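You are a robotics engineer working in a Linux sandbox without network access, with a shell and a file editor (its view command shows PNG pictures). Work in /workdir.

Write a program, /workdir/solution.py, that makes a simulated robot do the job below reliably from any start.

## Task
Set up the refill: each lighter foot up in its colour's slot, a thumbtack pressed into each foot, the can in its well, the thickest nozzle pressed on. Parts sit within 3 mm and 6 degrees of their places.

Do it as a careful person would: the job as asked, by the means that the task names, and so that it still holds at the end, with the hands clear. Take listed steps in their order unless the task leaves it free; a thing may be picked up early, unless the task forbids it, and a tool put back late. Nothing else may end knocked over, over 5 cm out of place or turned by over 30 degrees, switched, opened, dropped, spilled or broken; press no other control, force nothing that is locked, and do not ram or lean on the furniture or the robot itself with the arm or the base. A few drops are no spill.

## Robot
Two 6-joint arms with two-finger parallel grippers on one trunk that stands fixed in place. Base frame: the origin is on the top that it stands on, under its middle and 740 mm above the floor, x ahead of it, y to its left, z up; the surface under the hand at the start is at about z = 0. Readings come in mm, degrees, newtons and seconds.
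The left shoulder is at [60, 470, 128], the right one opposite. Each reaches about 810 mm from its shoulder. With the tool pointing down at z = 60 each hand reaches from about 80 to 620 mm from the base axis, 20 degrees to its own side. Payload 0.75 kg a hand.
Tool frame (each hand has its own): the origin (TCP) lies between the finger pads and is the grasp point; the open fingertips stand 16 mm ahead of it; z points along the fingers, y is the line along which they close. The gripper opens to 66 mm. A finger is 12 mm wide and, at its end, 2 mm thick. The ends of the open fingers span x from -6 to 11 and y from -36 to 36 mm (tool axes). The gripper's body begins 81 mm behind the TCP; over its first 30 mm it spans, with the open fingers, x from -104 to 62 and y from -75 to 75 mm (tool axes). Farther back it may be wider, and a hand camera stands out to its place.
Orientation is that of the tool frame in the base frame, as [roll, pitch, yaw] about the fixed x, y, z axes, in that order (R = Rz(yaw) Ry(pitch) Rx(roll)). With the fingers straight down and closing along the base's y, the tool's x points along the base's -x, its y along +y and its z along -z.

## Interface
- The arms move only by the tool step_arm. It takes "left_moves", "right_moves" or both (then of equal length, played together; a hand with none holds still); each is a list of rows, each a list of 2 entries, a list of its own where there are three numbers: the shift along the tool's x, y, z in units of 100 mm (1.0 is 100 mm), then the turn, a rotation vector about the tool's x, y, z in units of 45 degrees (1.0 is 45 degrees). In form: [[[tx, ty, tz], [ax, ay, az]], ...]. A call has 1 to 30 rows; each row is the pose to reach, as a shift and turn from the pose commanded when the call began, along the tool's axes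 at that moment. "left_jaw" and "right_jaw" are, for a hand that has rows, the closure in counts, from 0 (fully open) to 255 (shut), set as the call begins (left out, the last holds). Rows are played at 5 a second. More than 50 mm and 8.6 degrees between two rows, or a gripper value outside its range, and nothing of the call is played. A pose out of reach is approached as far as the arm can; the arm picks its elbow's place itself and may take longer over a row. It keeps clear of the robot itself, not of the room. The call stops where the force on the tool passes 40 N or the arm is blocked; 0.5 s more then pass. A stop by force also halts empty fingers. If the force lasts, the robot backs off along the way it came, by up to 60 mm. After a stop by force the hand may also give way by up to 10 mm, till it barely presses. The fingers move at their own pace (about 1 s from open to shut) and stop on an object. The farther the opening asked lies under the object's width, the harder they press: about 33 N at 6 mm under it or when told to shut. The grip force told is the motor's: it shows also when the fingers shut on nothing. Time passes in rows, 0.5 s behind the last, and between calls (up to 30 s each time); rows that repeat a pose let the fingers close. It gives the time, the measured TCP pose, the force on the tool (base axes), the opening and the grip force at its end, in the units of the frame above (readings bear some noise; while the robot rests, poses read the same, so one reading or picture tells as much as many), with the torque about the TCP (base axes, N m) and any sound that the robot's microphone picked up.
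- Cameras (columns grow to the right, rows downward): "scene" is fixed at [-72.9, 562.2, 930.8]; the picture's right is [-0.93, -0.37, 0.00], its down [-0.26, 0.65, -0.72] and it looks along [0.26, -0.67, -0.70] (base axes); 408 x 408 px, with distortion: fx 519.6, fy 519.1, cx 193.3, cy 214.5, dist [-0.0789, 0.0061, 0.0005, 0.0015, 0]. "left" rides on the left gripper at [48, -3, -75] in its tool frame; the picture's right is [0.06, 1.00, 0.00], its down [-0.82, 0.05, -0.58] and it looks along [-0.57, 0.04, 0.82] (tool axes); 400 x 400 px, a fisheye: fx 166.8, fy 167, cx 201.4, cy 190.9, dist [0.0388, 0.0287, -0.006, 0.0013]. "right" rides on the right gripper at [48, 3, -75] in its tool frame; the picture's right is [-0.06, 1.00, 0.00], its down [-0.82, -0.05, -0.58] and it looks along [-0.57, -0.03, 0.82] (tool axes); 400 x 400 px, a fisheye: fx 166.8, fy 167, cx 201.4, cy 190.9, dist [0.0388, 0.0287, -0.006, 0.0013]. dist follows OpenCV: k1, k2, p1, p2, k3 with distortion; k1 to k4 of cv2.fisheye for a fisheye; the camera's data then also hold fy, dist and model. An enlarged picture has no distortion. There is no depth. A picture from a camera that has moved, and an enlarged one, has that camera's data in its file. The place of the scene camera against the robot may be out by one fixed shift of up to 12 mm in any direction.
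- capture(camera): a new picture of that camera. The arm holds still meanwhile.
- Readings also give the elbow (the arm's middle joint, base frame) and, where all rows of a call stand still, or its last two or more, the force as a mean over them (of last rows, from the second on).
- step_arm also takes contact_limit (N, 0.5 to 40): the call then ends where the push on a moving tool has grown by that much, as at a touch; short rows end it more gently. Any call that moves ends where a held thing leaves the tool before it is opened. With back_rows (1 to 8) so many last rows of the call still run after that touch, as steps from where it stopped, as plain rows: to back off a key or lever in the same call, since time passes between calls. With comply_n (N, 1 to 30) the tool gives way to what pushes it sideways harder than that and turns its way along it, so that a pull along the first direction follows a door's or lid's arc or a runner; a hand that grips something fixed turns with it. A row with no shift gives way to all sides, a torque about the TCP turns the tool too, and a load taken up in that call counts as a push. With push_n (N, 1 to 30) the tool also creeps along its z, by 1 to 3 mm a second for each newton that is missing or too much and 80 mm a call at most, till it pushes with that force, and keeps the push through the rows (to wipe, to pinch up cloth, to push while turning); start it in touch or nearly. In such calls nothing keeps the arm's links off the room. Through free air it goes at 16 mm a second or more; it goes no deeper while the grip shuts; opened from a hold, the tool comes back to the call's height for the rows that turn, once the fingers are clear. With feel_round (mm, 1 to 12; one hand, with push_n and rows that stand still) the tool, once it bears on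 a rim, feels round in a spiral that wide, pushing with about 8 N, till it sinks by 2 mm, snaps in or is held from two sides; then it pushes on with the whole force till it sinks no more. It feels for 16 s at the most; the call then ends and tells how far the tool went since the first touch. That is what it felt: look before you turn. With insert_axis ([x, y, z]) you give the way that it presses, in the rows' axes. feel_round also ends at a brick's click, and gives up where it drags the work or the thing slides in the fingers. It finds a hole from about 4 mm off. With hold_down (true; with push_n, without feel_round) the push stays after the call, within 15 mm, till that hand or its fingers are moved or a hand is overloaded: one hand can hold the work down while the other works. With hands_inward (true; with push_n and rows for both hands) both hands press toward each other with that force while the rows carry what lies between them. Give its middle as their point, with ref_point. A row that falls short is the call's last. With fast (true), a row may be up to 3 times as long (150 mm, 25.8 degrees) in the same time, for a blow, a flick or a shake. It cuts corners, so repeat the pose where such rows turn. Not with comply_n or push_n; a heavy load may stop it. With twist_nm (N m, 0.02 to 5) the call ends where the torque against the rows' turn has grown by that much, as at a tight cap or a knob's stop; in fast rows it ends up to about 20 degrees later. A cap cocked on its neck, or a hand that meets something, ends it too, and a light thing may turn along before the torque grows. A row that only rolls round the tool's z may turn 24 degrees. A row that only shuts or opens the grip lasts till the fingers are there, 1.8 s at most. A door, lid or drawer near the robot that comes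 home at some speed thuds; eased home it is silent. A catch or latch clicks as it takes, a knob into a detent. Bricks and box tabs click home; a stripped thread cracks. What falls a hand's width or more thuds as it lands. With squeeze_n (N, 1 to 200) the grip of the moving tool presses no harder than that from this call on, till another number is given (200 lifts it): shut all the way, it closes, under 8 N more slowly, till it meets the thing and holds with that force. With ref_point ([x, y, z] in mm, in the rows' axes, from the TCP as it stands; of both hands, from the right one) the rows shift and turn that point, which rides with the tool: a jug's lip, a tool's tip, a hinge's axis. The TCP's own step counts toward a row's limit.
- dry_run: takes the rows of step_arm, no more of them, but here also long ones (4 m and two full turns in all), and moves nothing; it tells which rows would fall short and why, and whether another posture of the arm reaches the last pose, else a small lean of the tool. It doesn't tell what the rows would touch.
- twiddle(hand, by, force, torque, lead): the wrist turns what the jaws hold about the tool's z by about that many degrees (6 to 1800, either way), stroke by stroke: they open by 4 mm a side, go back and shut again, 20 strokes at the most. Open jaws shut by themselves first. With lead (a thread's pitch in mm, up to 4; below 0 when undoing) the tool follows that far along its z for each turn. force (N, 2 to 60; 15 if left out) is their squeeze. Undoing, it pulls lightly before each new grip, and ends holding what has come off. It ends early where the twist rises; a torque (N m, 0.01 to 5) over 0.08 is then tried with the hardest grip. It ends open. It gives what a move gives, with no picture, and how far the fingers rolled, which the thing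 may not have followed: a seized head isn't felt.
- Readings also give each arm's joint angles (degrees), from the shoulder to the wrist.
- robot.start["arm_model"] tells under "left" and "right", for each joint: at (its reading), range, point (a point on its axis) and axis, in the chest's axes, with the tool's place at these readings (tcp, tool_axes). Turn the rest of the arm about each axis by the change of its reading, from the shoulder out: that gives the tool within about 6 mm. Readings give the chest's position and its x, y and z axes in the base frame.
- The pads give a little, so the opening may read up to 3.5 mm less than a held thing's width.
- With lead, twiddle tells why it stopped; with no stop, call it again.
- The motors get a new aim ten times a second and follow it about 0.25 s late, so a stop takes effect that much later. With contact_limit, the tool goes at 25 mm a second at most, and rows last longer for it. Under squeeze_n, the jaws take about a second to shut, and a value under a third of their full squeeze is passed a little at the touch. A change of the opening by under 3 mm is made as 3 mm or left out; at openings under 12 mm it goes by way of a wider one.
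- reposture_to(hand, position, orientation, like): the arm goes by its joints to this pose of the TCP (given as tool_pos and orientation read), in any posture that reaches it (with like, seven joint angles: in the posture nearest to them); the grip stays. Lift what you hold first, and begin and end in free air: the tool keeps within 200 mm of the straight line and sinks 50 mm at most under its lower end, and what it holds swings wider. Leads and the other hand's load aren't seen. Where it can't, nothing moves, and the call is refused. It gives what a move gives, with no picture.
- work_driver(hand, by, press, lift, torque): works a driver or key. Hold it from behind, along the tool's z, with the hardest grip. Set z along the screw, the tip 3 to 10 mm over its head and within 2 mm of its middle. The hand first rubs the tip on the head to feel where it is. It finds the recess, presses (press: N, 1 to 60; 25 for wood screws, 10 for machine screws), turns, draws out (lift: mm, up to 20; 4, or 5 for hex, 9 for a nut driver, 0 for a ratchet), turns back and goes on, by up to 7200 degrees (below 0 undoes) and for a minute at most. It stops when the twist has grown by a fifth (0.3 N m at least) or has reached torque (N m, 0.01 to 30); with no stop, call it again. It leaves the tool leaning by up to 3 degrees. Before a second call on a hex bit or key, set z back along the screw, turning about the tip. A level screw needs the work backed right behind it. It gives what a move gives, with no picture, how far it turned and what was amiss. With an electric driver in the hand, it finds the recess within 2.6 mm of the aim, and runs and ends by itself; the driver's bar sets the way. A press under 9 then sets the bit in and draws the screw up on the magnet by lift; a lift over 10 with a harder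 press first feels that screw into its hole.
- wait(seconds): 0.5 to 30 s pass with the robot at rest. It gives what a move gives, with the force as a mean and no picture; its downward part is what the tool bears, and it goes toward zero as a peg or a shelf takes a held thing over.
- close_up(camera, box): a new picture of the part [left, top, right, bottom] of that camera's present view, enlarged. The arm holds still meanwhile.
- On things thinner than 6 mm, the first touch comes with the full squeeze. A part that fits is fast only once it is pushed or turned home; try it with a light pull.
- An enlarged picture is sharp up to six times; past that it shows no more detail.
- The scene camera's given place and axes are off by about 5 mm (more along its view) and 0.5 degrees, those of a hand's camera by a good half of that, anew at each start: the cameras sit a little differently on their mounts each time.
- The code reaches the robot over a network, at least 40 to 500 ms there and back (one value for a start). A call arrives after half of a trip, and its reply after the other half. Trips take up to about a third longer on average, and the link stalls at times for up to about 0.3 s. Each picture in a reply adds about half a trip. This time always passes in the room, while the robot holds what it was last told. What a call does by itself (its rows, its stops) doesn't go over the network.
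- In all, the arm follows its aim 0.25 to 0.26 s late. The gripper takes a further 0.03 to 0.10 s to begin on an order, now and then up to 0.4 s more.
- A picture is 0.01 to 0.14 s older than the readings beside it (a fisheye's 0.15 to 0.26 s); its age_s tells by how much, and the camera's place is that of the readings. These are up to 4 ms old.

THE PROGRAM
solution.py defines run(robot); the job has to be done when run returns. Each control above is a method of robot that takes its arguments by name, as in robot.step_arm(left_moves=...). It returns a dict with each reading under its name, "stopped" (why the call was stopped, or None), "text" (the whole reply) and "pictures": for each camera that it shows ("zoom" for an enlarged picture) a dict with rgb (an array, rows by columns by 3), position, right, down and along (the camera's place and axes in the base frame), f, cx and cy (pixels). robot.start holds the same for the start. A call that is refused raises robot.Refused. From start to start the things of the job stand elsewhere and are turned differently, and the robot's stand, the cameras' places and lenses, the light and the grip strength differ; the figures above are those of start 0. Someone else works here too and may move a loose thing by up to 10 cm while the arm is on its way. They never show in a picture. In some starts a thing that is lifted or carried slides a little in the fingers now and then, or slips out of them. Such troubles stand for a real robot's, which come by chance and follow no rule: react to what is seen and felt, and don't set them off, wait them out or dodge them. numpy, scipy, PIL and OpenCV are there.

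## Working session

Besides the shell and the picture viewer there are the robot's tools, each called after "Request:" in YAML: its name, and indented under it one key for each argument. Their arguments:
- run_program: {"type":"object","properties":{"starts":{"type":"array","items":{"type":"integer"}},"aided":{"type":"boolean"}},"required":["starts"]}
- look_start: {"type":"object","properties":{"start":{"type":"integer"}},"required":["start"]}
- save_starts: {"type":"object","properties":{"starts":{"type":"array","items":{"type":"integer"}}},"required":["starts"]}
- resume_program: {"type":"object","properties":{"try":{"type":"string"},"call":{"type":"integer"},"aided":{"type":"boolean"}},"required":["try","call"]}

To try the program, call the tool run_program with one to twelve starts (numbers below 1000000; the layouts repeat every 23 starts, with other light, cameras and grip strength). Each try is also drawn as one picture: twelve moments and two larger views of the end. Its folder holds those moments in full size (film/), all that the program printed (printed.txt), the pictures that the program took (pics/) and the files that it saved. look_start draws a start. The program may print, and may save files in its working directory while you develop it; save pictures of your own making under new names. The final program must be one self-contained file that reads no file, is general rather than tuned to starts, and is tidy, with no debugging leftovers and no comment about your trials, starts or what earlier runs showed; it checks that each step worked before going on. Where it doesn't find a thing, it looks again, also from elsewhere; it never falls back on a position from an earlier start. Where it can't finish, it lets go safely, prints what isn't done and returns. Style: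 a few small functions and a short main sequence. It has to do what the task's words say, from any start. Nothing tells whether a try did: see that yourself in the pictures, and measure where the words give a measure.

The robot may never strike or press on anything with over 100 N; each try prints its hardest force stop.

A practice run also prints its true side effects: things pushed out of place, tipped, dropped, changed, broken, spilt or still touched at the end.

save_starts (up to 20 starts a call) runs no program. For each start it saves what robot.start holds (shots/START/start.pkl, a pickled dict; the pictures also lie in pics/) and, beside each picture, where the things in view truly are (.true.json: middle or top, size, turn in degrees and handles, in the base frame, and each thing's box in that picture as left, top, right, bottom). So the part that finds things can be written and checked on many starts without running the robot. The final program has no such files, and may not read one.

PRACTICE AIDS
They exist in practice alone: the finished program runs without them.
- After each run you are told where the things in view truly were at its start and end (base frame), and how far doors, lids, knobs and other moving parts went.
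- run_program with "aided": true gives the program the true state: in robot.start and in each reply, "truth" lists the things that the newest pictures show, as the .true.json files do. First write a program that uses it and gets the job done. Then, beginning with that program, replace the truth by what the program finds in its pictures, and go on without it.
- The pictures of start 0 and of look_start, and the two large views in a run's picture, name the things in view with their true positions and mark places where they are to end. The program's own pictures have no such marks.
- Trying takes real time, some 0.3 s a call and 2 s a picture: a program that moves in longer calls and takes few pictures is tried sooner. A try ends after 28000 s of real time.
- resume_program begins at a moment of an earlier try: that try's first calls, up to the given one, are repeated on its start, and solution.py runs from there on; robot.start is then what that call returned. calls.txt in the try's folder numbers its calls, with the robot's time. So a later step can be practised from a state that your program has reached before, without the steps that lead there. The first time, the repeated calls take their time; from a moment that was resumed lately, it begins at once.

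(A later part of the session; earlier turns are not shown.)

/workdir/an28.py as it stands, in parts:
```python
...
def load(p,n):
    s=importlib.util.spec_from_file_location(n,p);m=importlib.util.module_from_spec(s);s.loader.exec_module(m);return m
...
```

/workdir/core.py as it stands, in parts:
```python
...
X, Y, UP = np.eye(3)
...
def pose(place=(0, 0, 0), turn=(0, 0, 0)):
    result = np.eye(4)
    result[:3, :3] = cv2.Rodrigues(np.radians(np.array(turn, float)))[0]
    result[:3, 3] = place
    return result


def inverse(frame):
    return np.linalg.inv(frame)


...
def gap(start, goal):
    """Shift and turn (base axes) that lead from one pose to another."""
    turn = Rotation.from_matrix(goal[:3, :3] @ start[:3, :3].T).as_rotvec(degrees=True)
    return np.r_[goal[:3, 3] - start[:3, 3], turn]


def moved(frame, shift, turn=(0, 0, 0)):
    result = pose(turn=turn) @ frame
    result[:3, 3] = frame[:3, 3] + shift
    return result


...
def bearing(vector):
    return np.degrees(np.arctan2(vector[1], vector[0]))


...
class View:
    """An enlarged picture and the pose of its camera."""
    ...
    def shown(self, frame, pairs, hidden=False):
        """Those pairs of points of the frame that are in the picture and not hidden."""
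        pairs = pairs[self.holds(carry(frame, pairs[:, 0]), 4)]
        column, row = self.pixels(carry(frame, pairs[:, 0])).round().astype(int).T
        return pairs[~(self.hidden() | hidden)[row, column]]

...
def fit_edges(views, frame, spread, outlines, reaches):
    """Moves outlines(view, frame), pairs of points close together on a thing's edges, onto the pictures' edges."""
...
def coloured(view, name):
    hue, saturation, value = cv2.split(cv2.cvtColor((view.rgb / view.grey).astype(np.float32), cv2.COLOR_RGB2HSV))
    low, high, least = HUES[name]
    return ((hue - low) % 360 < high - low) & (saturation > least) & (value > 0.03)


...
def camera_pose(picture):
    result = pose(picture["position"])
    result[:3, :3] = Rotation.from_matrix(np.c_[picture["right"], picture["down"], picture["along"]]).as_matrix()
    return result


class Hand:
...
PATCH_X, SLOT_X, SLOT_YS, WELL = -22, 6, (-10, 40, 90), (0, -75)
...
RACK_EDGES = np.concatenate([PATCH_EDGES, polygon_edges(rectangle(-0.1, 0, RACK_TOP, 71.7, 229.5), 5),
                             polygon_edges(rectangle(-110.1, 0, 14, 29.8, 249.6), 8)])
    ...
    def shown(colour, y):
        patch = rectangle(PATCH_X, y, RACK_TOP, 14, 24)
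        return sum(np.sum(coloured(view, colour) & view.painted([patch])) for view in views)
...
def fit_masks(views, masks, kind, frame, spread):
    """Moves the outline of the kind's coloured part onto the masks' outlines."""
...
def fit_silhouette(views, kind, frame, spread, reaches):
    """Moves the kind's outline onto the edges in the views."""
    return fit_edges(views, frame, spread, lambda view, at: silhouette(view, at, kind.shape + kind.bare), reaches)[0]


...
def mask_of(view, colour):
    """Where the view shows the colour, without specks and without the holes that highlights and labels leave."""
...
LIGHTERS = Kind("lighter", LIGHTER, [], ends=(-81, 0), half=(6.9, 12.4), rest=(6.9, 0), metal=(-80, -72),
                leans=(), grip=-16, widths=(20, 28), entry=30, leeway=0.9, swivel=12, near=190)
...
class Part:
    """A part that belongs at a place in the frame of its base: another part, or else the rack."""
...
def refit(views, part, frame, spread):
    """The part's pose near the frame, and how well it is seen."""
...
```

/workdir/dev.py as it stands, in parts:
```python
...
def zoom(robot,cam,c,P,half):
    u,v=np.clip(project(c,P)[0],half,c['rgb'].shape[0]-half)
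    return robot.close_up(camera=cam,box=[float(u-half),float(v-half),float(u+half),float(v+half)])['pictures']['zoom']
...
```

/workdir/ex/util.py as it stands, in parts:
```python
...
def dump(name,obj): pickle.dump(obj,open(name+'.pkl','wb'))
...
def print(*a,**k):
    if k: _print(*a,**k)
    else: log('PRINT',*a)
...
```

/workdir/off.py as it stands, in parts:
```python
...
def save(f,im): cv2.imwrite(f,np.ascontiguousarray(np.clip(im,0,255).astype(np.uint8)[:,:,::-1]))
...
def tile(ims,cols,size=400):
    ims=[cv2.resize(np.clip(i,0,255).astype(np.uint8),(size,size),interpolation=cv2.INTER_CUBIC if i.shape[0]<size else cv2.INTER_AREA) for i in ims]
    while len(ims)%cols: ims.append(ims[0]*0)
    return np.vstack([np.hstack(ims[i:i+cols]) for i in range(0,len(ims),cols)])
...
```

Request:
run_program:
  starts: [97,100,101,95,103]

```text
start 97: the program ran to its end; ended at 4127 s after 2739 calls; force stops 0; side effects: none; picture: runs/056_start97/film.png
truly, at the start (base frame, mm): empty lighter middle [171.0, -347.0, 7.0], turned -2.0 degrees; empty lighter middle [305.0, -470.0, 7.0], turned 23.0 degrees; empty lighter middle [381.0, -383.0, 7.0], turned -25.0 degrees; small gas can middle [290.0, -332.0, 70.0], turned -120.0 degrees; thumbtack middle [336.0, -28.0, 4.0], turned 86.0 degrees; thumbtack middle [217.0, -521.0, 4.0], turned -155.0 degrees; thumbtack middle [194.0, -38.0, 4.0], turned -58.0 degrees; scrap tray middle [265.0, 405.0, 9.0], turned -90.0 degrees; burner tube middle [335.0, 245.0, 104.0], turned -90.0 degrees; wind shield middle [335.0, 245.0, 109.0], turned -90.0 degrees; bench burner middle [335.0, 245.0, 38.0], turned -90.0 degrees; burner leaflet middle [614.0, 275.0, 133.0], turned -90.0 degrees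; refill leaflet middle [536.0, -328.0, 133.0], turned -91.0 degrees; sooty jet middle [295.0, 115.0, 21.0], turned -90.0 degrees; new jet middle [255.0, 115.0, 21.0], turned -90.0 degrees
truly, at the end (base frame, mm): empty lighter middle [272.0, -376.0, 7.0], turned -1.0 degrees; empty lighter middle [361.0, -225.0, 47.0], turned 90.0 degrees; empty lighter middle [361.0, -125.0, 47.0], turned 90.0 degrees; small gas can middle [352.0, -438.0, 70.0], turned -124.0 degrees; thumbtack middle [361.0, -225.0, 89.0], turned -176.0 degrees; thumbtack middle [361.0, -125.0, 89.0], turned 162.0 degrees; thumbtack middle [194.0, -38.0, 4.0], turned -58.0 degrees; thick adapter nozzle middle [212.0, -227.0, 6.0], turned -112.0 degrees; burner tube middle [335.0, 245.0, 104.0], turned -90.0 degrees; wind shield middle [335.0, 245.0, 109.0], turned -90.0 degrees; scrap tray middle [265.0, 405.0, 9.0], turned -90.0 degrees; refill leaflet middle [536.0, -328.0, 133.0], turned -91.0 degrees; bench burner middle [335.0, 245.0, 38.0], turned -90.0 degrees; burner leaflet middle [614.0, 275.0, 133.0], turned -90.0 degrees; sooty jet middle [295.0, 115.0, 21.0], turned -90.0 degrees; light switch rocker middle [736.0, -550.0, 453.0], turned to 7.0 degrees (shut -7.0, open 7.0)
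truly, parts that move: light switch rocker turns from -7 (shut) to 7 (open) degrees: 7 at the start, 7 to 7 on the way, 7 at the end

start 100: the program ran to its end; ended at 3294 s after 1708 calls; force stops 0; side effects: none; picture: runs/056_start100/film.png
truly, at the start (base frame, mm): empty lighter middle [168.0, -326.0, 7.0], turned 16.0 degrees; empty lighter middle [256.0, -386.0, 7.0], turned -24.0 degrees; empty lighter middle [370.0, -418.0, 7.0], turned -21.0 degrees; small gas can middle [357.0, 91.0, 70.0], turned -80.0 degrees; thumbtack middle [282.0, 1.0, 4.0], turned 52.0 degrees; burner tube middle [335.0, 295.0, 104.0], turned -90.0 degrees; wind shield middle [335.0, 295.0, 109.0], turned -90.0 degrees; scrap tray middle [265.0, 455.0, 9.0], turned -90.0 degrees; bench burner middle [335.0, 295.0, 38.0], turned -90.0 degrees; burner leaflet middle [614.0, 325.0, 133.0], turned -90.0 degrees; refill leaflet middle [581.0, -310.0, 133.0], turned -92.0 degrees; sooty jet middle [295.0, 165.0, 21.0], turned -90.0 degrees; new jet middle [255.0, 165.0, 21.0], turned -90.0 degrees; light switch rocker middle [736.0, -500.0, 453.0], turned to 7.0 degrees (shut -7.0, open 7.0)
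truly, at the end (base frame, mm): empty lighter middle [361.0, -125.0, 47.0], turned 90.0 degrees; empty lighter middle [361.0, -175.0, 47.0], turned 91.0 degrees; empty lighter middle [361.0, -75.0, 47.0], turned 90.0 degrees; small gas can middle [355.0, -240.0, 76.0], turned -80.0 degrees; thumbtack middle [361.0, -75.0, 89.0], turned 169.0 degrees; thumbtack middle [361.0, -125.0, 89.0], turned -170.0 degrees; thumbtack middle [361.0, -175.0, 89.0], turned -164.0 degrees; thick adapter nozzle middle [355.0, -240.0, 146.0], turned 3.0 degrees; burner tube middle [335.0, 295.0, 104.0], turned -90.0 degrees; wind shield middle [335.0, 295.0, 109.0], turned -90.0 degrees; scrap tray middle [265.0, 455.0, 9.0], turned -90.0 degrees; bench burner middle [335.0, 295.0, 38.0], turned -90.0 degrees; burner leaflet middle [614.0, 325.0, 133.0], turned -90.0 degrees; refill leaflet middle [581.0, -310.0, 133.0], turned -92.0 degrees; sooty jet middle [295.0, 165.0, 21.0], turned -90.0 degrees; new jet middle [255.0, 165.0, 21.0], turned -90.0 degrees
truly, parts that move: light switch rocker turns from -7 (shut) to 7 (open) degrees: 7 at the start, 7 to 7 on the way, 7 at the end

start 101: the program ran to its end; ended at 2918 s after 1653 calls; force stops 3, the hardest at 55 N; side effects: none; picture: runs/056_start101/film.png
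truly, at the start (base frame, mm): empty lighter middle [81.0, -272.0, 7.0], turned 13.0 degrees; empty lighter middle [161.0, -356.0, 7.0], turned 2.0 degrees; empty lighter middle [249.0, -388.0, 7.0], turned -1.0 degrees; small gas can middle [125.0, -93.0, 70.0], turned -105.0 degrees; thumbtack middle [259.0, -9.0, 4.0], turned -161.0 degrees; burner tube middle [285.0, 295.0, 104.0], turned -90.0 degrees; wind shield middle [285.0, 295.0, 109.0], turned -90.0 degrees; burner leaflet middle [564.0, 325.0, 133.0], turned -90.0 degrees; scrap tray middle [215.0, 455.0, 9.0], turned -90.0 degrees; bench burner middle [285.0, 295.0, 38.0], turned -90.0 degrees; sooty jet middle [245.0, 165.0, 21.0], turned -90.0 degrees; new jet middle [205.0, 165.0, 21.0], turned -90.0 degrees; refill leaflet middle [539.0, -194.0, 133.0], turned -89.0 degrees; light switch rocker middle [686.0, -500.0, 453.0], turned to 7.0 degrees (shut -7.0, open 7.0)
truly, at the end (base frame, mm): empty lighter middle [312.0, -125.0, 47.0], turned 91.0 degrees; empty lighter middle [312.0, -175.0, 47.0], turned 90.0 degrees; empty lighter middle [311.0, -75.0, 47.0], turned 89.0 degrees; small gas can middle [306.0, -240.0, 76.0], turned -105.0 degrees; thumbtack middle [311.0, -175.0, 89.0], turned 149.0 degrees; thumbtack middle [311.0, -75.0, 90.0], turned 169.0 degrees; thumbtack middle [312.0, -125.0, 90.0], turned -165.0 degrees; thick adapter nozzle middle [306.0, -240.0, 146.0], turned -93.0 degrees; burner tube middle [285.0, 295.0, 104.0], turned -90.0 degrees; wind shield middle [285.0, 295.0, 109.0], turned -90.0 degrees; burner leaflet middle [564.0, 325.0, 133.0], turned -90.0 degrees; bench burner middle [285.0, 295.0, 38.0], turned -90.0 degrees; scrap tray middle [215.0, 455.0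, 9.0], turned -90.0 degrees; thin adapter nozzle middle [195.0, -270.0, 20.0], turned -90.0 degrees; refill leaflet middle [539.0, -194.0, 133.0], turned -89.0 degrees; middling adapter nozzle middle [195.0, -190.0, 20.0], turned -90.0 degrees
truly, parts that move: light switch rocker turns from -7 (shut) to 7 (open) degrees: 7 at the start, 7 to 7 on the way, 7 at the end

start 95: the program ran to its end; ended at 3846 s after 2151 calls; force stops 0; side effects: none; picture: runs/056_start95/film.png
truly, at the start (base frame, mm): empty lighter middle [183.0, -277.0, 7.0], turned 42.0 degrees; empty lighter middle [314.0, -400.0, 7.0], turned -10.0 degrees; empty lighter middle [389.0, -363.0, 7.0], turned -26.0 degrees; small gas can middle [230.0, 38.0, 70.0], turned 99.0 degrees; thumbtack middle [442.0, -55.0, 4.0], turned -22.0 degrees; thumbtack middle [222.0, 138.0, 4.0], turned 35.0 degrees; thumbtack middle [300.0, -29.0, 4.0], turned 163.0 degrees; burner tube middle [335.0, 295.0, 104.0], turned -90.0 degrees; wind shield middle [335.0, 295.0, 109.0], turned -90.0 degrees; scrap tray middle [265.0, 455.0, 9.0], turned -90.0 degrees; bench burner middle [335.0, 295.0, 38.0], turned -90.0 degrees; burner leaflet middle [614.0, 325.0, 133.0], turned -90.0 degrees; sooty jet middle [295.0, 165.0, 21.0], turned -90.0 degrees; new jet middle [255.0, 165.0, 21.0], turned -90.0 degrees; refill leaflet middle [601.0, -163.0, 133.0], turned -96.0 degrees
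truly, at the end (base frame, mm): empty lighter middle [361.0, -125.0, 47.0], turned 93.0 degrees; empty lighter middle [361.0, -175.0, 47.0], turned 91.0 degrees; empty lighter middle [361.0, -75.0, 47.0], turned 90.0 degrees; small gas can middle [355.0, -240.0, 76.0], turned 99.0 degrees; thumbtack middle [361.0, -75.0, 89.0], turned -164.0 degrees; thumbtack middle [361.0, -175.0, 89.0], turned -104.0 degrees; thumbtack middle [361.0, -125.0, 89.0], turned 139.0 degrees; thick adapter nozzle middle [355.0, -240.0, 146.0], turned -68.0 degrees; burner tube middle [335.0, 295.0, 104.0], turned -90.0 degrees; wind shield middle [335.0, 295.0, 109.0], turned -90.0 degrees; scrap tray middle [265.0, 455.0, 9.0], turned -90.0 degrees; bench burner middle [335.0, 295.0, 38.0], turned -90.0 degrees; burner leaflet middle [614.0, 325.0, 133.0], turned -90.0 degrees; sooty jet middle [295.0, 165.0, 21.0], turned -90.0 degrees; new jet middle [255.0, 165.0, 21.0], turned -90.0 degrees; refill leaflet middle [602.0, -163.0, 133.0], turned -96.0 degrees

start 103: the program ran to its end; ended at 2486 s after 1385 calls; force stops 0; side effects: none; picture: runs/056_start103/film.png
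truly, at the start (base frame, mm): empty lighter middle [125.0, -335.0, 7.0], turned 9.0 degrees; empty lighter middle [279.0, -411.0, 7.0], turned 24.0 degrees; empty lighter middle [364.0, -424.0, 7.0], turned 30.0 degrees; small gas can middle [422.0, -250.0, 70.0], turned 87.0 degrees; thumbtack middle [397.0, 30.0, 4.0], turned 157.0 degrees; thumbtack middle [105.0, -161.0, 4.0], turned 167.0 degrees; thumbtack middle [243.0, 23.0, 4.0], turned -107.0 degrees; burner tube middle [335.0, 295.0, 104.0], turned -90.0 degrees; wind shield middle [335.0, 295.0, 109.0], turned -90.0 degrees; scrap tray middle [265.0, 455.0, 9.0], turned -90.0 degrees; bench burner middle [335.0, 295.0, 38.0], turned -90.0 degrees; burner leaflet middle [614.0, 325.0, 133.0], turned -90.0 degrees; sooty jet middle [295.0, 165.0, 21.0], turned -90.0 degrees; new jet middle [255.0, 165.0, 21.0], turned -90.0 degrees; refill leaflet middle [621.0, -158.0, 133.0], turned -91.0 degrees
truly, at the end (base frame, mm): empty lighter middle [361.0, -125.0, 47.0], turned 90.0 degrees; empty lighter middle [361.0, -176.0, 47.0], turned 91.0 degrees; empty lighter middle [361.0, -75.0, 47.0], turned 92.0 degrees; small gas can middle [355.0, -239.0, 76.0], turned 80.0 degrees; thumbtack middle [361.0, -125.0, 89.0], turned -160.0 degrees; thumbtack middle [361.0, -75.0, 90.0], turned 165.0 degrees; thumbtack middle [361.0, -176.0, 89.0], turned -137.0 degrees; thick adapter nozzle middle [355.0, -239.0, 146.0], turned -103.0 degrees; burner tube middle [335.0, 295.0, 104.0], turned -90.0 degrees; wind shield middle [335.0, 295.0, 109.0], turned -90.0 degrees; scrap tray middle [265.0, 455.0, 9.0], turned -90.0 degrees; bench burner middle [335.0, 295.0, 38.0], turned -90.0 degrees; burner leaflet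 middle [614.0, 325.0, 133.0], turned -90.0 degrees; sooty jet middle [295.0, 165.0, 21.0], turned -90.0 degrees; new jet middle [255.0, 165.0, 21.0], turned -90.0 degrees; refill leaflet middle [621.0, -158.0, 133.0], turned -91.0 degrees
truly, parts that move: light switch rocker turns from -7 (shut) to 7 (open) degrees: 7 at the start, 7 to 7 on the way, 7 at the end
```

```bash
cd /workdir; grep -h ' leaflet ' runs/056_start*/log.txt | cut -c1-260; echo; grep -v SHORT runs/056_start97/log.txt | grep -A14 -m1 'install yellow lighter' | cut -c1-170; echo; grep -v SHORT runs/056_start97/log.txt | grep -A12 -m1 'insert blue can' | cut -c1-170; echo ==101; grep -B3 -A2 'FORCE STOP' runs/056_start101/log.txt | cut -c1-420; echo ==95; grep PRINT runs/056_start95/log.txt runs/056_start100/log.txt runs/056_start101/log.txt | cut -c1-150
```

```text
 262 #131   leaflet [[118.0, -367.0, 0.0], [141.0, 77.0, 0.0]] clutter [([-79.0, 331.0, 9.0], [77.0, 36.0, 58.0])]
 218 #126   leaflet [[145.0, -247.0, 0.0], [130.0, 197.0, 0.0]] clutter [([-80.0, 330.0, 9.0], [77.0, 36.0, 58.0])]
 240 #130   leaflet [[165.0, -217.0, 0.0], [173.0, 227.0, 0.0]] clutter [([-81.0, 329.0, 9.0], [36.0, 77.0, 58.0])]
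 233 #129   leaflet [[128.0, -206.0, 0.0], [174.0, 236.0, 0.0]] clutter [([-80.0, 330.0, 9.0], [77.0, 36.0, 58.0])]
 225 #127   leaflet [[83.0, -337.0, 0.0], [91.0, 107.0, 0.0]] clutter [([-80.0, 330.0, 9.0], [77.0, 36.0, 58.0])]

 634 #348  install yellow lighter
 634 #348   make_way blue can
 655 #356   spot@19 ['[-182.3 -174.     6.9] down88 0.99']
 655 #356   clear_away yellow lighter
 659 #358    easiest_grasp yellow lighter
 659 #359     refused right [-181. -136.   17.] head88 lean0 roll0
 659 #360     refused right [-181. -135.   17.] head-92 lean8 roll180
 659 #361     refused right [-181. -134.   16.] head-92 lean15 roll180
 659 #362     refused right [-180. -135.   17.] head73 lean0 roll0
 659 #363     refused right [-181. -135.   17.] head103 lean0 roll0
 659 #364     refused right [-181. -139.   19.] head-92 lean23 roll0
 659 #365     refused right [-181. -133.   16.] head-92 lean23 roll180
 659 #366     refused right [-180. -134.   17.] head-107 lean8 roll180
 659 #367     refused right [-180. -136.   18.] head73 lean8 roll0
 659 #368     refused right [-180. -140.   18.] head-77 lean8 roll0

3157 #2168   insert blue can
3181 #2180    refit@152 can [ -0.  -74.8 179. ] tilt[-7.7  4.2] yaw0 0.72 moved [-1.9  1.   0.6] dz1.7
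3181 #2180    !! the blue can doesn't sit well in the hand
3181 #2180  PRINT Trouble: the blue can doesn't sit well in the hand.
3197 #2185  spare_place blue can <right open54>
3197 #2187   = [-260.   -40.   127.3] tilt[-0.  0.] yaw-0 
3213 #2198  push 8.9:3(-0.7,0.7) 6.7:2(0.5,0.5) 4.9:2(0.5,0.2) 3.4:3 1.3:2 -0.0:2 -0.4:10 lat [ 0.5 -0.3] F [0.  0.2 9.7] w 37.8
3218 #2202  install blue can
3225 #2208   spot@154 ['[-260.2  -40.7  127.3] tilt[0. 0.] yaw-0 0.94']
3230 #2212   refit@155 can [-261.8  -39.3  127.3] tilt[-0.  0.] yaw-0 0.91 moved [-1.6  1.4 -0. ] dz0.0
3230 #2213   pick blue can <right open54>
3235 #2217    refit@156 can [-261.3  -38.8  127.3] tilt[-0.  0.] yaw-0 0.93 moved [ 0.5  0.5 -0. ] dz0.0
3246 #2222    close_in 2 [ 0.1 -1.  -0.8] [-0.  -0.2 -0. ]
==101
 716 #343     push 3.0:14(-0.9,0.3) lat [-0.9  0.3] F [-5.4 15.  14.1] w 20.7
 723 #349     grip 9.5/33N/5
 724 #350     ** left stopped in row 5 (left hand): the force on the tool passed its limit at 48 N (the readings are from after the stop);  None [ -2.7 131.3  20.9] [ 0.9 -1.8  2. ]
 724 #350     FORCE STOP from [ -3. 131.  21.] head-68 lean25 roll180 [ 63.6  32.8  86.8   3.8  35.  146.1] steps [-0.4  0.9  4.4  0.   0.   0. ] [-3.7  9.5 45.7  0.   0.   0. ] 5 now [ -3. 131.  21.] head-69 lean25 roll180 [ 63.5  32.8  86.7   4.   35.1 145.7] ['g', 'clear_away', 'g', 'pick', 'lift', 'move', 'follow', 'follow']
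 724 #350     !! the left arm was stopped: stopped in row 5 (left hand): the force on the tool passed its limit at 48 N (the readings are from after the stop); the commanded pose is now the measured one
 724 #350  PRINT Trouble: the left arm was stopped: stopped in row 5 (left hand): the force on the tool passed its limit at 48 N (the readings are from after the stop); the commanded pose is now the measured one.
 726 #352  spare_place black nozzle <left open21>
 726 #354   = [-124.5  184.5    4.6] down135 
 744 #355  ** left stopped in row 3 (left hand): the force on the tool passed its limit at 49 N (the readings are from after the stop);  None [ -2.7 131.3  20.9] [ 2.  -2.8  1.3]
 744 #355  FORCE STOP from [ -3. 131.  21.] head-69 lean25 roll180 [ 63.5  32.8  86.8   4.1  35.1 145.7] steps [0.  0.  7.2 0.  0.  0. ] [ 0.   0.  49.1  0.   0.   0. ] 4 now [ -3. 131.  21.] head-69 lean25 roll180 [ 63.5  32.8  86.7   4.2  35.1 145.6] ['go', 'travel', 'travel', 'cross', 'rise', 'move', 'follow', 'follow']
 744 #355  TRAVEL FAILED left [ -3. 131.  21.] head-69 lean25 roll180 now [ -3. 131.  21.] head-69 lean25 roll180 [ 63.5  32.8  86.7   4.2  35.1 145.6] goal [-113.  191.   48.] head-109 lean26 roll180 the left arm was stopped: stopped in row 3 (left hand): the force on the tool passed its limit at 49 N (the readings are from after the stop); the commanded pose is now the measured one
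 744 #355  PRINT Trouble: the left arm was stopped: stopped in row 3 (left hand): the force on the tool passed its limit at 49 N (the readings are from after the stop); the commanded pose is now the measured one.
 746 #357  spare_place black nozzle <left open21>
 746 #359   = [-124.5  184.5    4.6] down135 
 770 #360  ** left stopped in row 4 (left hand): the force on the tool passed its limit at 55 N (the readings are from after the stop);  None [  0.7 132.5  27.7] [-0.6  1.4  4. ]
 770 #360  FORCE STOP from [ -3. 131.  21.] head-69 lean25 roll180 [ 63.5  32.8  86.8   4.2  35.1 145.6] steps [0.  0.  7.2 0.  0.  0. ] [ 0.   0.  49.1  0.   0.   0. ] 4 now [  1. 133.  28.] head-68 lean26 roll180 [ 63.1  32.1  86.7   4.1  35.4 145.7] ['go', 'travel', 'travel', 'cross', 'rise', 'move', 'follow', 'follow']
 770 #360  TRAVEL FAILED left [ -3. 131.  21.] head-69 lean25 roll180 now [  1. 133.  28.] head-68 lean26 roll180 [ 63.1  32.1  86.7   4.1  35.4 145.7] goal [-113.  191.   48.] head-109 lean26 roll180 the left arm was stopped: stopped in row 4 (left hand): the force on the tool passed its limit at 55 N (the readings are from after the stop); the commanded pose is now the measured one
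 770 #360  PRINT Trouble: the left arm was stopped: stopped in row 4 (left hand): the force on the tool passed its limit at 55 N (the readings are from after the stop); the commanded pose is now the measured one.
==95
runs/056_start95/log.txt: 470 #261  PRINT Trouble: the green thumbtack on the yellow lighter isn't in the hand.
runs/056_start95/log.txt:1709 #925  PRINT Trouble: the right hand has lost its hold.
runs/056_start95/log.txt:2720 #1479  PRINT Trouble: the right hand has lost its hold.
runs/056_start95/log.txt:2816 #1532  PRINT Trouble: the right hand has lost its hold.
runs/056_start95/log.txt:2850 #1561  PRINT Trouble: the green thumbtack on the red lighter isn't in its place.
runs/056_start95/log.txt:3846 #2151  PRINT The refill is set up.
runs/056_start100/log.txt:2182 #1127  PRINT Trouble: the green thumbtack on the red lighter isn't in its place.
runs/056_start100/log.txt:3294 #1708  PRINT The refill is set up.
runs/056_start101/log.txt: 724 #350  PRINT Trouble: the left arm was stopped: stopped in row 5 (left hand): the force on the tool passed its limit at 
runs/056_start101/log.txt: 744 #355  PRINT Trouble: the left arm was stopped: stopped in row 3 (left hand): the force on the tool passed its limit at 
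runs/056_start101/log.txt: 770 #360  PRINT Trouble: the left arm was stopped: stopped in row 4 (left hand): the force on the tool passed its limit at 
runs/056_start101/log.txt:2918 #1653  PRINT The refill is set up.
```

```bash
cd /workdir && grep -v -E 'SHORT|refused|close_in|push|grip ' runs/056_start97/log.txt | sed 's/  */ /g' | awk '/install purple/&&!a{a=1} a' | sed -n 1,52p | cut -c1-150; echo ...; grep -A1 'insert blue can' runs/056_start97/log.txt | grep refit | cut -c1-140;  grep -A6 'pick blue can' runs/056_start97/log.txt | grep '= None' | cut -c1-120; grep -A8 -m1 ' survey' runs/056_start97/log.txt | tail -3 | cut -c1-150
```

```text
 441 #250 install purple lighter
 441 #250 make_way blue can
 446 #254 spot@8 ['[ -27.9 -291.8 6.9] down113 0.99']
 446 #255 pick purple lighter <right open40>
 451 #259 refit@9 lighter [ -27.3 -290.1 6.9] down113 0.97 moved [0.5 1.7 0. ] dz0.0
 451 #259 spot@10 ['[ -27.3 -290.1 6.9] down113 0.97']
 468 #268 = None [ -30. -284. 18.] head113 lean40 roll180 w24.0
 468 #268 insert purple lighter
 497 #281 refit@11 lighter [ 5.2 -10.5 128.2] tilt[0.2 0. ] yaw0 0.90 moved [ 0.7 0.3 -1. ] dz-0.7
 512 #286 refit@13 lighter [ 6.1 -10.6 120.2] tilt[-0.1 -0.3] yaw-0 0.88 moved [-0.2 -0.1 -0.1] dz-0.6
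 526 #299 entered purple lighter 1.65
 526 #299 = True 
 530 #303 inspect purple lighter
 544 #313 refit@15 lighter [ 6.3 -8. 90.9] tilt[ 0.1 -0. ] yaw3 0.92 moved [0.3 2. 2.2] dz2.0
 544 #313 = True 
 544 #313 settle purple lighter
 605 #334 inspect purple lighter
 631 #346 refit@17 lighter [ 6.4 -7.4 93.6] tilt[-0.1 -0.1] yaw2 0.88 moved [0.1 0.6 3.7] dz4.4
 631 #346 = True 
 634 #348 install yellow lighter
 634 #348 make_way blue can
 655 #356 spot@19 ['[-182.3 -174. 6.9] down88 0.99']
 655 #356 clear_away yellow lighter
 659 #358 easiest_grasp yellow lighter
 659 #371 = <right open40> 2.60 
 659 #371 pick yellow lighter <right open40>
 670 #376 refit@20 lighter [-182.1 -178. 6.9] down88 0.85 moved [ 0.2 -4. 0. ] dz0.0
 670 #376 spot@21 ['[-182.1 -178. 6.9] down88 0.85']
 688 #385 = None [-181. -139. 21.] head-92 lean32 roll0 w23.4
 688 #385 spare_place yellow lighter <right open40>
 688 #393 = [ -40. -300.5 6.9] down90 
 712 #410 spot@22 ['[ -38.3 -295.7 6.9] down90 0.99']
 712 #410 clear_away yellow lighter
 719 #412 easiest_grasp yellow lighter
 719 #413 = <right open40> 3.35 
 719 #413 pick yellow lighter <right open40>
 727 #417 refit@23 lighter [ -40.2 -294.5 6.9] down90 0.98 moved [-1.9 1.1 0. ] dz0.0
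 727 #417 spot@24 ['[ -40.2 -294.5 6.9] down90 0.98']
 743 #425 = None [ -40. -257. 19.] head90 lean0 roll0 w23.7
 743 #425 spare_place yellow lighter <right open40>
 743 #430 = [ -8.6 -308.6 6.9] down45 
 768 #449 spot@25 ['[ -10.2 -308.4 6.9] down44 0.99']
 768 #449 clear_away yellow lighter
 774 #451 easiest_grasp yellow lighter
 774 #452 = <right open40> 3.35 
 774 #452 pick yellow lighter <right open40>
 780 #456 refit@26 lighter [ -9.2 -308.4 6.9] down44 0.99 moved [1. 0. 0.] dz0.0
 780 #456 spot@27 ['[ -9.2 -308.4 6.9] down44 0.99']
 800 #465 = None [ 18. -282. 20.] head44 lean0 roll0 w23.7
 800 #465 spare_place yellow lighter <right open40>
 800 #475 = [ -40. -300.5 6.9] down90 
 827 #494 spot@28 ['[ -41.1 -299.6 6.9] down90 0.99']
...
3181 #2180    refit@152 can [ -0.  -74.8 179. ] tilt[-7.7  4.2] yaw0 0.72 moved [-1.9  1.   0.6] dz1.7
3274 #2236    refit@157 can [  0.5 -73.2 177.1] tilt[-6.9  5. ] yaw0 0.71 moved [-0.3  1.4  0.2] dz-0.5
3377 #2294    refit@162 can [ -0.4 -73.6 178.8] tilt[-7.3  4.2] yaw-1 0.72 moved [-1.6  1.   0.9] dz0.0
3473 #2350    refit@167 can [ -0.8 -75.  178.8] tilt[-7.9  2. ] yaw-0 0.71 moved [-2.7 -0.9  1.2] dz-0.3
3567 #2407    refit@172 can [ -0.4 -73.5 180.5] tilt[-7.4  6.8] yaw0 0.71 moved [-1.4  1.7  2. ] dz-1.1
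3662 #2465    refit@177 can [ -1.3 -73.6 180. ] tilt[-7.7  4.1] yaw-0 0.72 moved [-2.3  0.7  1.6] dz-0.4
3755 #2520    refit@182 can [  1.3 -71.9 180. ] tilt[-8.   5.5] yaw0 0.72 moved [-1.7  1.1  1.5] dz-0.1
 297 #164     = None [ -61. -120.  114.] head-62 lean0 roll0 w37.8
3157 #2168    = None [-258.   43.  113.] head-0 lean0 roll0 w37.8
3250 #2224    = None [-258.  -39.  113.] head-0 lean0 roll0 w37.8
3352 #2282    = None [-216.   80.  113.] head-0 lean0 roll0 w37.8
3449 #2338    = None [ -16. -279.  114.] head0 lean0 roll180 w37.8
3543 #2395    = None [ -96. -279.  114.] head0 lean0 roll0 w37.8
3638 #2453    = None [-217.  -80.  113.] head-0 lean0 roll0 w37.8
3731 #2508    = None [-216.    2.  113.] head-0 lean0 roll0 w37.8
       purple lighter: [ -30.2 -289.3    6.9] down113
       yellow lighter: [-183.  -177.     6.9] down88 | [-19.7  97.4  42.9] down-89
       red lighter: [  13.5 -200.4    6.9] down65
```

```bash
cd /workdir && grep -v -E 'SHORT|refused' runs/056_start101/log.txt | sed 's/  */ /g' | awk '/#33[0-9]/&&!a{a=1} a' | sed -n 1,9p | cut -c1-170; grep -v -E 'SHORT|refused|FORCE|TRAVEL' runs/056_start101/log.txt | sed 's/  */ /g' | awk '/^ ?770 #360 PRINT/&&!a{a=1} a' | sed -n 2,14p | cut -c1-150
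```

```text
 683 #333 refit@12 nozzle [ -3.2 119.2 5.8] down176 0.90 moved [ 1.5 0.4 -0. ] dz0.0
 683 #333 spot@13 ['[ -3.2 119.2 5.8] down176 0.90']
 715 #342 close_in 6 [ 1. -0.2 2. ] [-0.2 -0.1 0. ]
 716 #343 push 3.0:14(-0.9,0.3) lat [-0.9 0.3] F [-5.4 15. 14.1] w 20.7
 723 #349 grip 9.5/33N/5
 724 #350 ** left stopped in row 5 (left hand): the force on the tool passed its limit at 48 N (the readings are from after the stop); None [ -2.7 131.3 20.9] [ 0.9 -1.8 
 724 #350 FORCE STOP from [ -3. 131. 21.] head-68 lean25 roll180 [ 63.6 32.8 86.8 3.8 35. 146.1] steps [-0.4 0.9 4.4 0. 0. 0. ] [-3.7 9.5 45.7 0. 0. 0. ] 5 now [ -3. 131.
 724 #350 !! the left arm was stopped: stopped in row 5 (left hand): the force on the tool passed its limit at 48 N (the readings are from after the stop); the commanded 
 724 #350 PRINT Trouble: the left arm was stopped: stopped in row 5 (left hand): the force on the tool passed its limit at 48 N (the readings are from after the stop); th
 772 #362 spare_place black nozzle <left open21>
 772 #364 = [-124.5 184.5 4.6] down135 
 813 #373 push 4.0:2(-1.0,1.7) 3.0:1(-1.0,2.1) 0.5:2(-1.0,1.5) 0.6:2 0.3:7 lat [-0.6 0.2] F [-3.1 7.8 6.8] w 3.7
 816 #375 install purple lighter
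 816 #375 make_way blue can
 831 #382 spot@14 ['[-140.8 -232. 6.9] down92 0.97']
 831 #382 clear_away purple lighter
 835 #384 easiest_grasp purple lighter
 835 #410 = <right open40> 1.99 
 835 #410 pick purple lighter <right open40>
 845 #414 refit@15 lighter [-141.6 -231.8 6.9] down92 0.98 moved [-0.7 0.2 -0. ] dz0.0
 845 #414 spot@16 ['[-141.6 -231.8 6.9] down92 0.98']
 855 #418 close_in 1 [-1.2 0.5 1.1] [-0.1 0.2 0.3]
```

```bash
cd /workdir && cat sh.py | head -20; python sh.py 97 15-18 152-153 157-158; grep -E 'refit' runs/056_start97/log.txt | sed 's/  */ /g' | awk '$1>2200 && $1<3150' | cut -c1-125 | head -24
```

```text
# sh.py rundir a-b c d ... -> tmp/a.png
import sys,glob,os
from off import *
def rundir(s): return sorted(glob.glob(f'runs/*_start{s}'))[-1] if '/' not in s else s
if __name__=='__main__':
    S=pickle.load(open(rundir(sys.argv[1])+'/shots.pkl','rb'));I=[]
    for a in sys.argv[2:]:
        p=a.split('-');I+=range(int(p[0]),int(p[-1])+1)
    ims=[cv2.imdecode(S[i],1) for i in I if i<len(S)];n=len(ims)
    cols=4 if n<=12 else 6 if n<=24 else 8
    save('tmp/a.png',tile(ims,min(cols,n),{4:360,6:250,8:190}[cols]))
2227 #1606 refit@95 lighter [ -2.1 -259.3 6.9] down90 0.98 moved [0.6 0.4 0. ] dz0.0
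2287 #1655 refit@98 lighter [ -79.7 -261.8 6.9] down90 0.99 moved [ 1.7 -0.9 0. ] dz0.0
2348 #1705 refit@101 lighter [ -40.9 -299.3 6.9] down90 0.98 moved [-1.9 1.1 0. ] dz0.0
2420 #1760 refit@104 lighter [ 26.2 -203. 6.9] down72 0.96 moved [4.9 1.1 0. ] dz0.0
2470 #1786 refit@106 lighter [ 7.3 91.7 129.3] tilt[-1.9 0.2] yaw-0 0.85 moved [ 1.1 0.2 -1. ] dz-2.2
2481 #1791 refit@108 lighter [ 7.8 90.2 118. ] tilt[ 2. -0.3] yaw-0 0.87 moved [ 1.4 -0.3 -1.4] dz-2.1
2486 #1794 refit@110 lighter [ 5.9 89.8 118.5] tilt[0.1 0.4] yaw0 0.87 moved [ 0.3 0.1 -1. ] dz-2.0
2523 #1826 refit@112 lighter [ 6.3 92. 88.5] tilt[-0. -0.] yaw3 0.94 moved [0.3 2. 1.5] dz0.1
2597 #1857 refit@114 lighter [ 5.7 92.6 89.3] tilt[0. 0.1] yaw2 0.93 moved [-0.6 0.6 0.9] dz0.7
2626 #1872 refit@117 thumbta [ -38.2 -159.8 4.4] down88 0.96 moved [ 2.4 -0.7 -0. ] dz0.0
2692 #1903 refit@119 lighter [ 6.5 -9.2 88.8] tilt[ 0.1 -0.3] yaw1 0.95 moved [ 0.1 -1.8 -2.5] dz0.7
2692 #1905 refit@121 thumbta [ 6.5 -7.6 111.6] tilt[-1.8 0.9] yaw0 0.89 moved [ 0.6 0.4 -1.4] dz0.7
2708 #1911 refit@123 thumbta [ 6.6 -8.7 101.1] tilt[ 1.4 -0.3] yaw0 0.87 moved [-0.2 0. 0.5] dz-0.1
2718 #1922 refit@125 thumbta [ 7.4 -7.7 93.5] tilt[-1.5 -0.6] yaw1 0.90 moved [-0.3 -0.1 -0. ] dz0.1
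2736 #1937 refit@127 thumbta [ 5.8 -7.8 92.8] tilt[-2.5 0.5] yaw0 0.94 moved [-0.5 -0.4 -3.5] dz-0.0
2826 #1980 refit@129 thumbta [ 6.4 -8.1 88.4] tilt[-2. 0.6] yaw0 0.94 moved [ 0. -0.7 -3. ] dz-0.3
2862 #1998 refit@132 thumbta [-128.1 -307.4 4.5] down-50 0.96 moved [ 1.3 -1.3 0. ] dz0.0
2922 #2037 refit@135 thumbta [ -16.8 -158.1 4.5] down92 0.97 moved [4.8 0.8 0. ] dz0.0
2987 #2067 refit@137 lighter [ 5.8 90.7 86.6] tilt[ 0. -0.1] yaw0 0.93 moved [ 0.1 -1.8 -2.4] dz-1.1
2987 #2069 refit@139 thumbta [ 8.1 91.7 106.4] tilt[-17.3 1.6] yaw1 0.85 moved [ 2. 0.1 -2.5] dz0.3
3009 #2076 refit@141 thumbta [ 5.9 91. 99.6] tilt[ 4.4 -0.5] yaw-0 0.81 moved [ 0.2 0.1 -0.4] dz1.1
3017 #2085 refit@143 thumbta [ 6.7 92.2 91. ] tilt[ 0.2 -2.3] yaw-0 0.83 moved [1.5 0.2 0.1] dz-2.9
3031 #2098 refit@145 thumbta [ 6.5 91.2 91.2] tilt[ 0.4 -3.4] yaw-0 0.94 moved [ 0.8 -1.4 -2. ] dz-2.8
3103 #2139 refit@147 thumbta [ 6.5 91. 86.3] tilt[-1. 0.1] yaw-0 0.88 moved [ 0.8 -1.5 -2.7] dz-1.9
```

View /workdir/tmp/a.png

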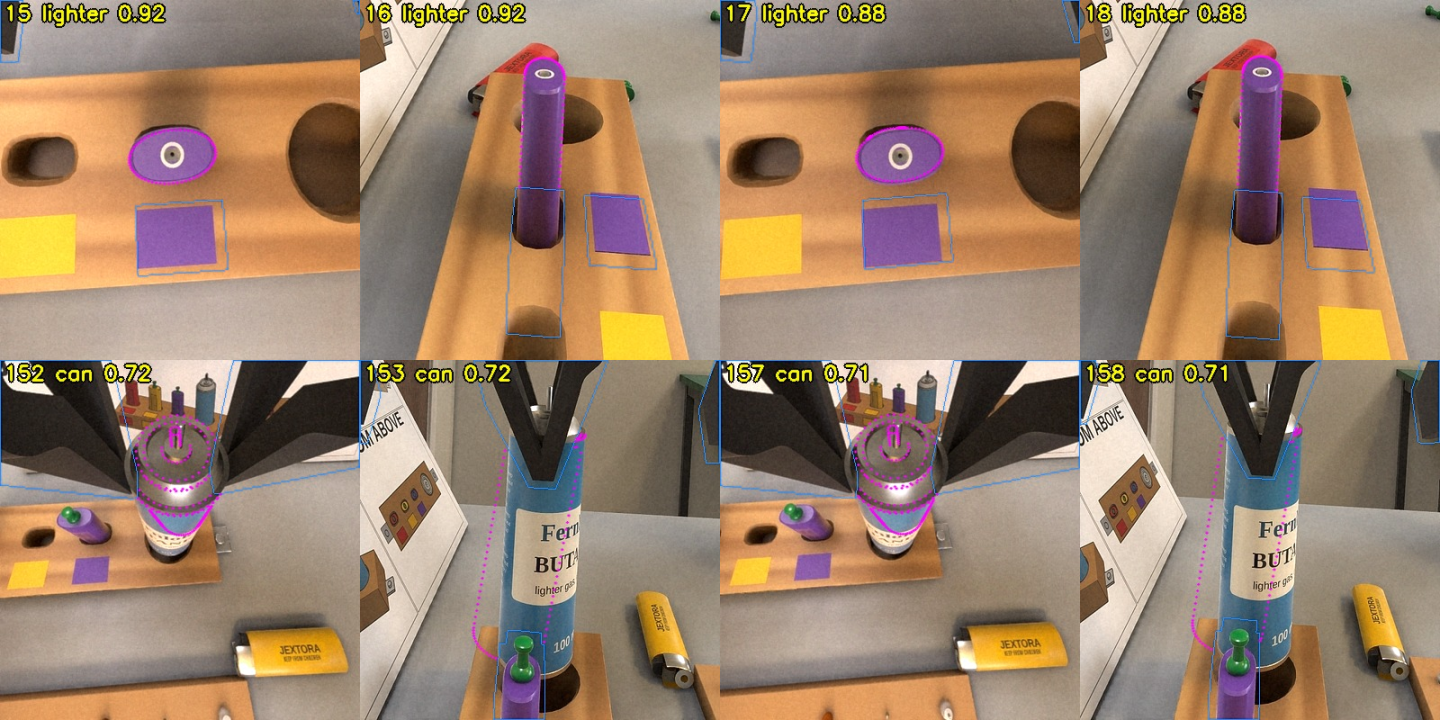

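```bash
cd /workdir && cat off.py | head -30; cat > an36.py <<'EOF'
from off import *
import glob
def mk(d):
    v=View.__new__(View);v.__dict__.update(d);v.covers=list(d['covers']);return v
if __name__=='__main__':
    ims=[]
    for e in pickle.load(open('runs/056_start97/views.pkl','rb')):
        if e[0] in (152,157) and len(e)>4:
            for d in e[1]:
                v=mk(d);im=v.rgb.copy();m=mask_of(v,'blue');raw=coloured(v,'blue')
                im[m]=im[m]//2+np.array([120,0,0],np.uint8);im[raw]=(0,255,0);ims.append(im[::-1,::-1] if v.camera[2,1]>0 else im)
    save('tmp/a.png',tile(ims,4,300))
EOF
python an36.py
```

```text
import pickle,numpy as np,cv2,sys,glob
from core import *
np.set_printoptions(precision=2,suppress=True,linewidth=200)
def mkview(d):
    v=View.__new__(View);v.__dict__.update(d);return v
def save(f,im): cv2.imwrite(f,np.ascontiguousarray(np.clip(im,0,255).astype(np.uint8)[:,:,::-1]))
def ortho(v,x0,x1,y0,y1,z,s):
    xs=x1-(np.arange(int((x1-x0)*s))+.5)/s;ys=y1-(np.arange(int((y1-y0)*s))+.5)/s
    Xx,Yy=np.meshgrid(xs,ys,indexing='ij');P=np.stack([Xx,Yy,np.full(Xx.shape,z)],-1)
    uv=v.pixels(P).astype(np.float32)
    return cv2.remap(v.rgb,uv[...,0],uv[...,1],cv2.INTER_CUBIC),v.holds(P)
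def grid(im,x1,y1,s,step=10):
    im=np.clip(im,0,255).astype(np.uint8).copy();o=im.copy()
    for i in range(0,im.shape[0],int(step*s)): cv2.line(o,(0,i),(im.shape[1],i),(0,255,255),1);cv2.putText(im,str(int(x1-i/s)),(0,i),0,.35,(255,255,255),1)
    for j in range(0,im.shape[1],int(step*s)): cv2.line(o,(j,0),(j,im.shape[0]),(0,255,255),1);cv2.putText(im,str(int(y1-j/s)),(j,10+10*(j//int(step*s)%2)),0,.35,(255,255,255),1)
    return cv2.addWeighted(im,.8,o,.2,0)
def tile(ims,cols,size=400):
    ims=[cv2.resize(np.clip(i,0,255).astype(np.uint8),(size,size),interpolation=cv2.INTER_CUBIC if i.shape[0]<size else cv2.INTER_AREA) for i in ims]
    while len(ims)%cols: ims.append(ims[0]*0)
    return np.vstack([np.hstack(ims[i:i+cols]) for i in range(0,len(ims),cols)])
def drawn(v,shape,frame,covers=(),gain=1.3):
    im=np.clip(v.rgb*gain,0,255).astype(np.uint8).copy()
    h=painted(v,covers,3)
    cv2.drawContours(im,cv2.findContours(h.astype(np.uint8),0,1)[0],-1,(0,120,255),1)
    for p in v.pixels(carry(frame,rim_points(v,shape,frame,h))): cv2.circle(im,tuple((p*16).astype(int)),12,(255,0,255),-1,16,4)
    return im
```

View /workdir/tmp/a.png

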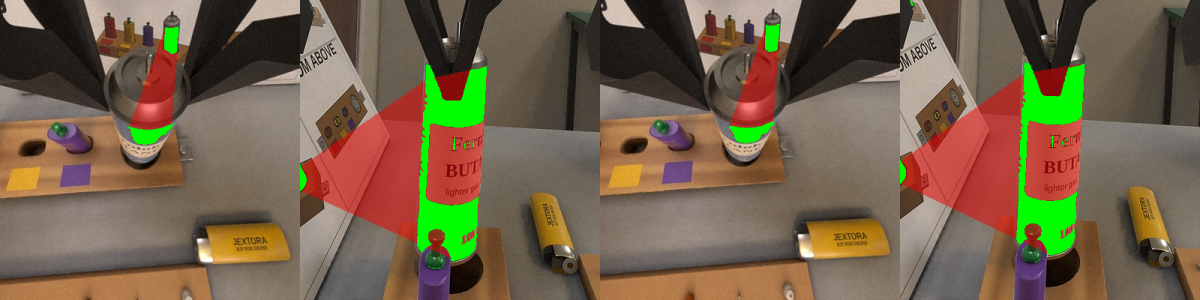

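```bash
cd /workdir && cat > an37.py <<'EOF'
from an36 import *
TRUTH={'054_start54':(90,90,91),'054_start82':(90,90,90),'054_start83':(90,90,93),'054_start56':(90,90,90),'054_start71':(90,91,91),'054_start87':(90,90,92),'054_start88':(91,91,92),'054_start89':(89,90,92),'054_start90':(91,88,92),'054_start91':(90,89,92),'056_start100':(91,90,90),'056_start101':(90,91,89),'056_start95':(91,93,90),'056_start103':(91,90,92)}
def register(v,spread=(3,3,2,.5,.5,3)):
    c=v.covers;v.covers=c[:2]
    rack,_,share=fit_edges([v],np.eye(4),spread,lambda view,at:view.shown(at,RACK_EDGES),(16,10,6,4,3));v.covers=c
    if share>.4: v.camera=inverse(rack)@v.camera
    return share,gap(np.eye(4),rack)
if __name__=='__main__':
  R=[]
  for run in sys.argv[1:]:
    E=[e for e in pickle.load(open(f'runs/{run}/views.pkl','rb')) if len(e)>4 and e[2]=='lighter' and len(e[1])==2 and e[5][2]==8 and e[1][0]['camera'][2,2]<-.9]
    for k,e in enumerate(E):
        p=Part(LIGHTERS,e[3],(0,0,0));p.seated=True;V=[mk(d) for d in e[1]];sh=[register(v)[0] for v in V]
        i=int(np.argmin(np.abs(np.array(SLOT_YS)-e[4][1,3])));G=np.array([6,SLOT_YS[i],87])
        h=V[1].camera[2,3];F,sc=refit(V,p,pose(G),e[5]);F=moved(F,(h-V[1].camera[2,3])/2*UP)
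        old=moved(e[6],0)
        t=TRUTH[run][i]-90 if k>=len(E)-3 and run in TRUTH else np.nan
        R.append([*(old[:3,3]-G),bearing(old[:3,0])-t,*(F[:3,3]-G),bearing(F[:3,0])-t,*sh,sc-e[7],bearing(F[:3,0]),k>=len(E)-3])
  pickle.dump(np.array(R),open('tmp/reg_%s.pkl'%sys.argv[1],'wb'))
EOF
(python an37.py 054_start54 054_start82 054_start83 054_start56 054_start71 054_start87 054_start88 056_start97 & python an37.py 054_start89 054_start90 054_start91 056_start100 056_start101 056_start95 056_start103; wait)
cat > an38.py <<'EOF'
from off import *
R=np.vstack([pickle.load(open(f,'rb')) for f in glob.glob('tmp/reg_*.pkl')]);print(len(R),'cols: old x y z yaw-truth | new x y z yaw-truth | share R L | dscore | yaw')
for n,f in (('mean',np.nanmean),('std',np.nanstd),('min',np.nanmin),('max',np.nanmax)): print(n,f(R,0)[:12])
EOF
python an38.py
```

```text
101 cols: old x y z yaw-truth | new x y z yaw-truth | share R L | dscore | yaw
mean [ 0.18  0.58  2.92  0.    0.1   0.07  1.28 -0.05  0.99  0.87  0.    0.83]
std [0.37 0.8  1.23 2.32 0.31 0.31 0.5  2.27 0.01 0.03 0.01 2.73]
min [-0.59 -1.03 -0.7  -5.28 -0.87 -1.   -0.38 -5.41  0.95  0.8  -0.04 -5.65]
max [1.19 2.73 6.59 5.91 0.81 0.61 2.43 5.92 1.   0.93 0.04 9.24]
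```

```bash
cd /workdir && rm tmp/reg_*.pkl; cat > an39.py <<'EOF'
from an37 import *
R=[];ims=[]
for run in sys.argv[1:]:
    E=[e for e in pickle.load(open(f'runs/{run}/views.pkl','rb')) if len(e)>4 and e[2]=='lighter' and len(e[1])==2 and e[5][2]==8 and e[1][0]['camera'][2,2]<-.9]
    for k,e in enumerate(E[-3:]):
        p=Part(LIGHTERS,e[3],(0,0,0));p.seated=True;V=[mk(d) for d in e[1]];sh=[register(v) for v in V]
        i=int(np.argmin(np.abs(np.array(SLOT_YS)-e[4][1,3])));G=np.array([6,SLOT_YS[i],87]);t=TRUTH[run][i]-90
        F,sc=refit(V,p,pose(G),(2,2,8,.3,.3,0));v=V[0];m=mask_of(v,p.colour)
        A=fit_masks([v],[m],LIGHTERS,F,(1,1,3,0,0,8))
        Bq=fit_silhouette([v],LIGHTERS,A,(1,1,3,0,0,8),(4,3,2))
        C=fit_silhouette([v],LIGHTERS,F,(1,1,3,1,1,8),(6,4,3,2))
        V2=[mk(d) for d in e[1]];F2,_=refit(V2,p,pose(G),(2,2,8,.3,.3,0));D=fit_silhouette(V2[:1],LIGHTERS,F2,(1,1,3,0,0,8),(6,4,3,2))
        R.append([bearing(x[:3,0])-t for x in (A,Bq,C,D)]+[sh[0][1][5],t])
pickle.dump(np.array(R),open('tmp/reg_%s.pkl'%sys.argv[1],'wb'))
EOF
(python an39.py 054_start54 054_start82 054_start83 054_start56 054_start71 054_start87 054_start88 & python an39.py 054_start89 054_start90 054_start91 056_start100 056_start101 056_start95 056_start103; wait); python an38.py | tail -4
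```

```text
mean [-0.05  0.27  0.15  0.08  0.06  0.24]
std [1.26 1.47 1.75 1.86 0.03 1.  ]
min [-3.39 -3.46 -3.49 -5.82 -0.01 -2.  ]
max [3.6  3.97 3.96 4.06 0.11 3.  ]
```

```bash
cd /workdir && cat > an40.py <<'EOF'
import json,os
from off import *
ims=[]
for f in sorted(glob.glob('runs/055_start100/pics/*zoom.json'),key=lambda p:int(os.path.basename(p).split('_')[0])):
    j=json.load(open(f));p=np.array(j['position']);a=np.array(j['along']);t=p+a*(87-p[2])/a[2]
    if abs(t[0]-361)<25 and abs(t[1]+175)<22 and p[1]<-120 and a[2]<-.9 and p[2]<275:
        im=cv2.imread(f[:-4]+'png')[:,:,::-1];im=np.clip(im*(170/np.percentile(im,85)),0,255).astype(np.uint8)[80:330,80:330].copy()
        cv2.putText(im,os.path.basename(f)[:5],(4,22),0,.7,(255,255,0),2);ims.append(im)
print(len(ims));save('tmp/a.png',tile(ims[:8],4,300))
EOF
python an40.py
```

```text
0Traceback (most recent call last):
  File "/workdir/an40.py", line 9, in <module>
    print(len(ims));save('tmp/a.png',tile(ims[:8],4,300))
                                     ~~~~^^^^^^^^^^^^^^^
  File "/workdir/off.py", line 20, in tile
    return np.vstack([np.hstack(ims[i:i+cols]) for i in range(0,len(ims),cols)])
           ~~~~~~~~~^^^^^^^^^^^^^^^^^^^^^^^^^^^^^^^^^^^^^^^^^^^^^^^^^^^^^^^^^^^^
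    return _nx.concatenate(arrs, 0, dtype=dtype, casting=casting)
           ~~~~~~~~~~~~~~~^^^^^^^^^^^^^^^^^^^^^^^^^^^^^^^^^^^^^^^
ValueError: need at least one array to concatenate
```

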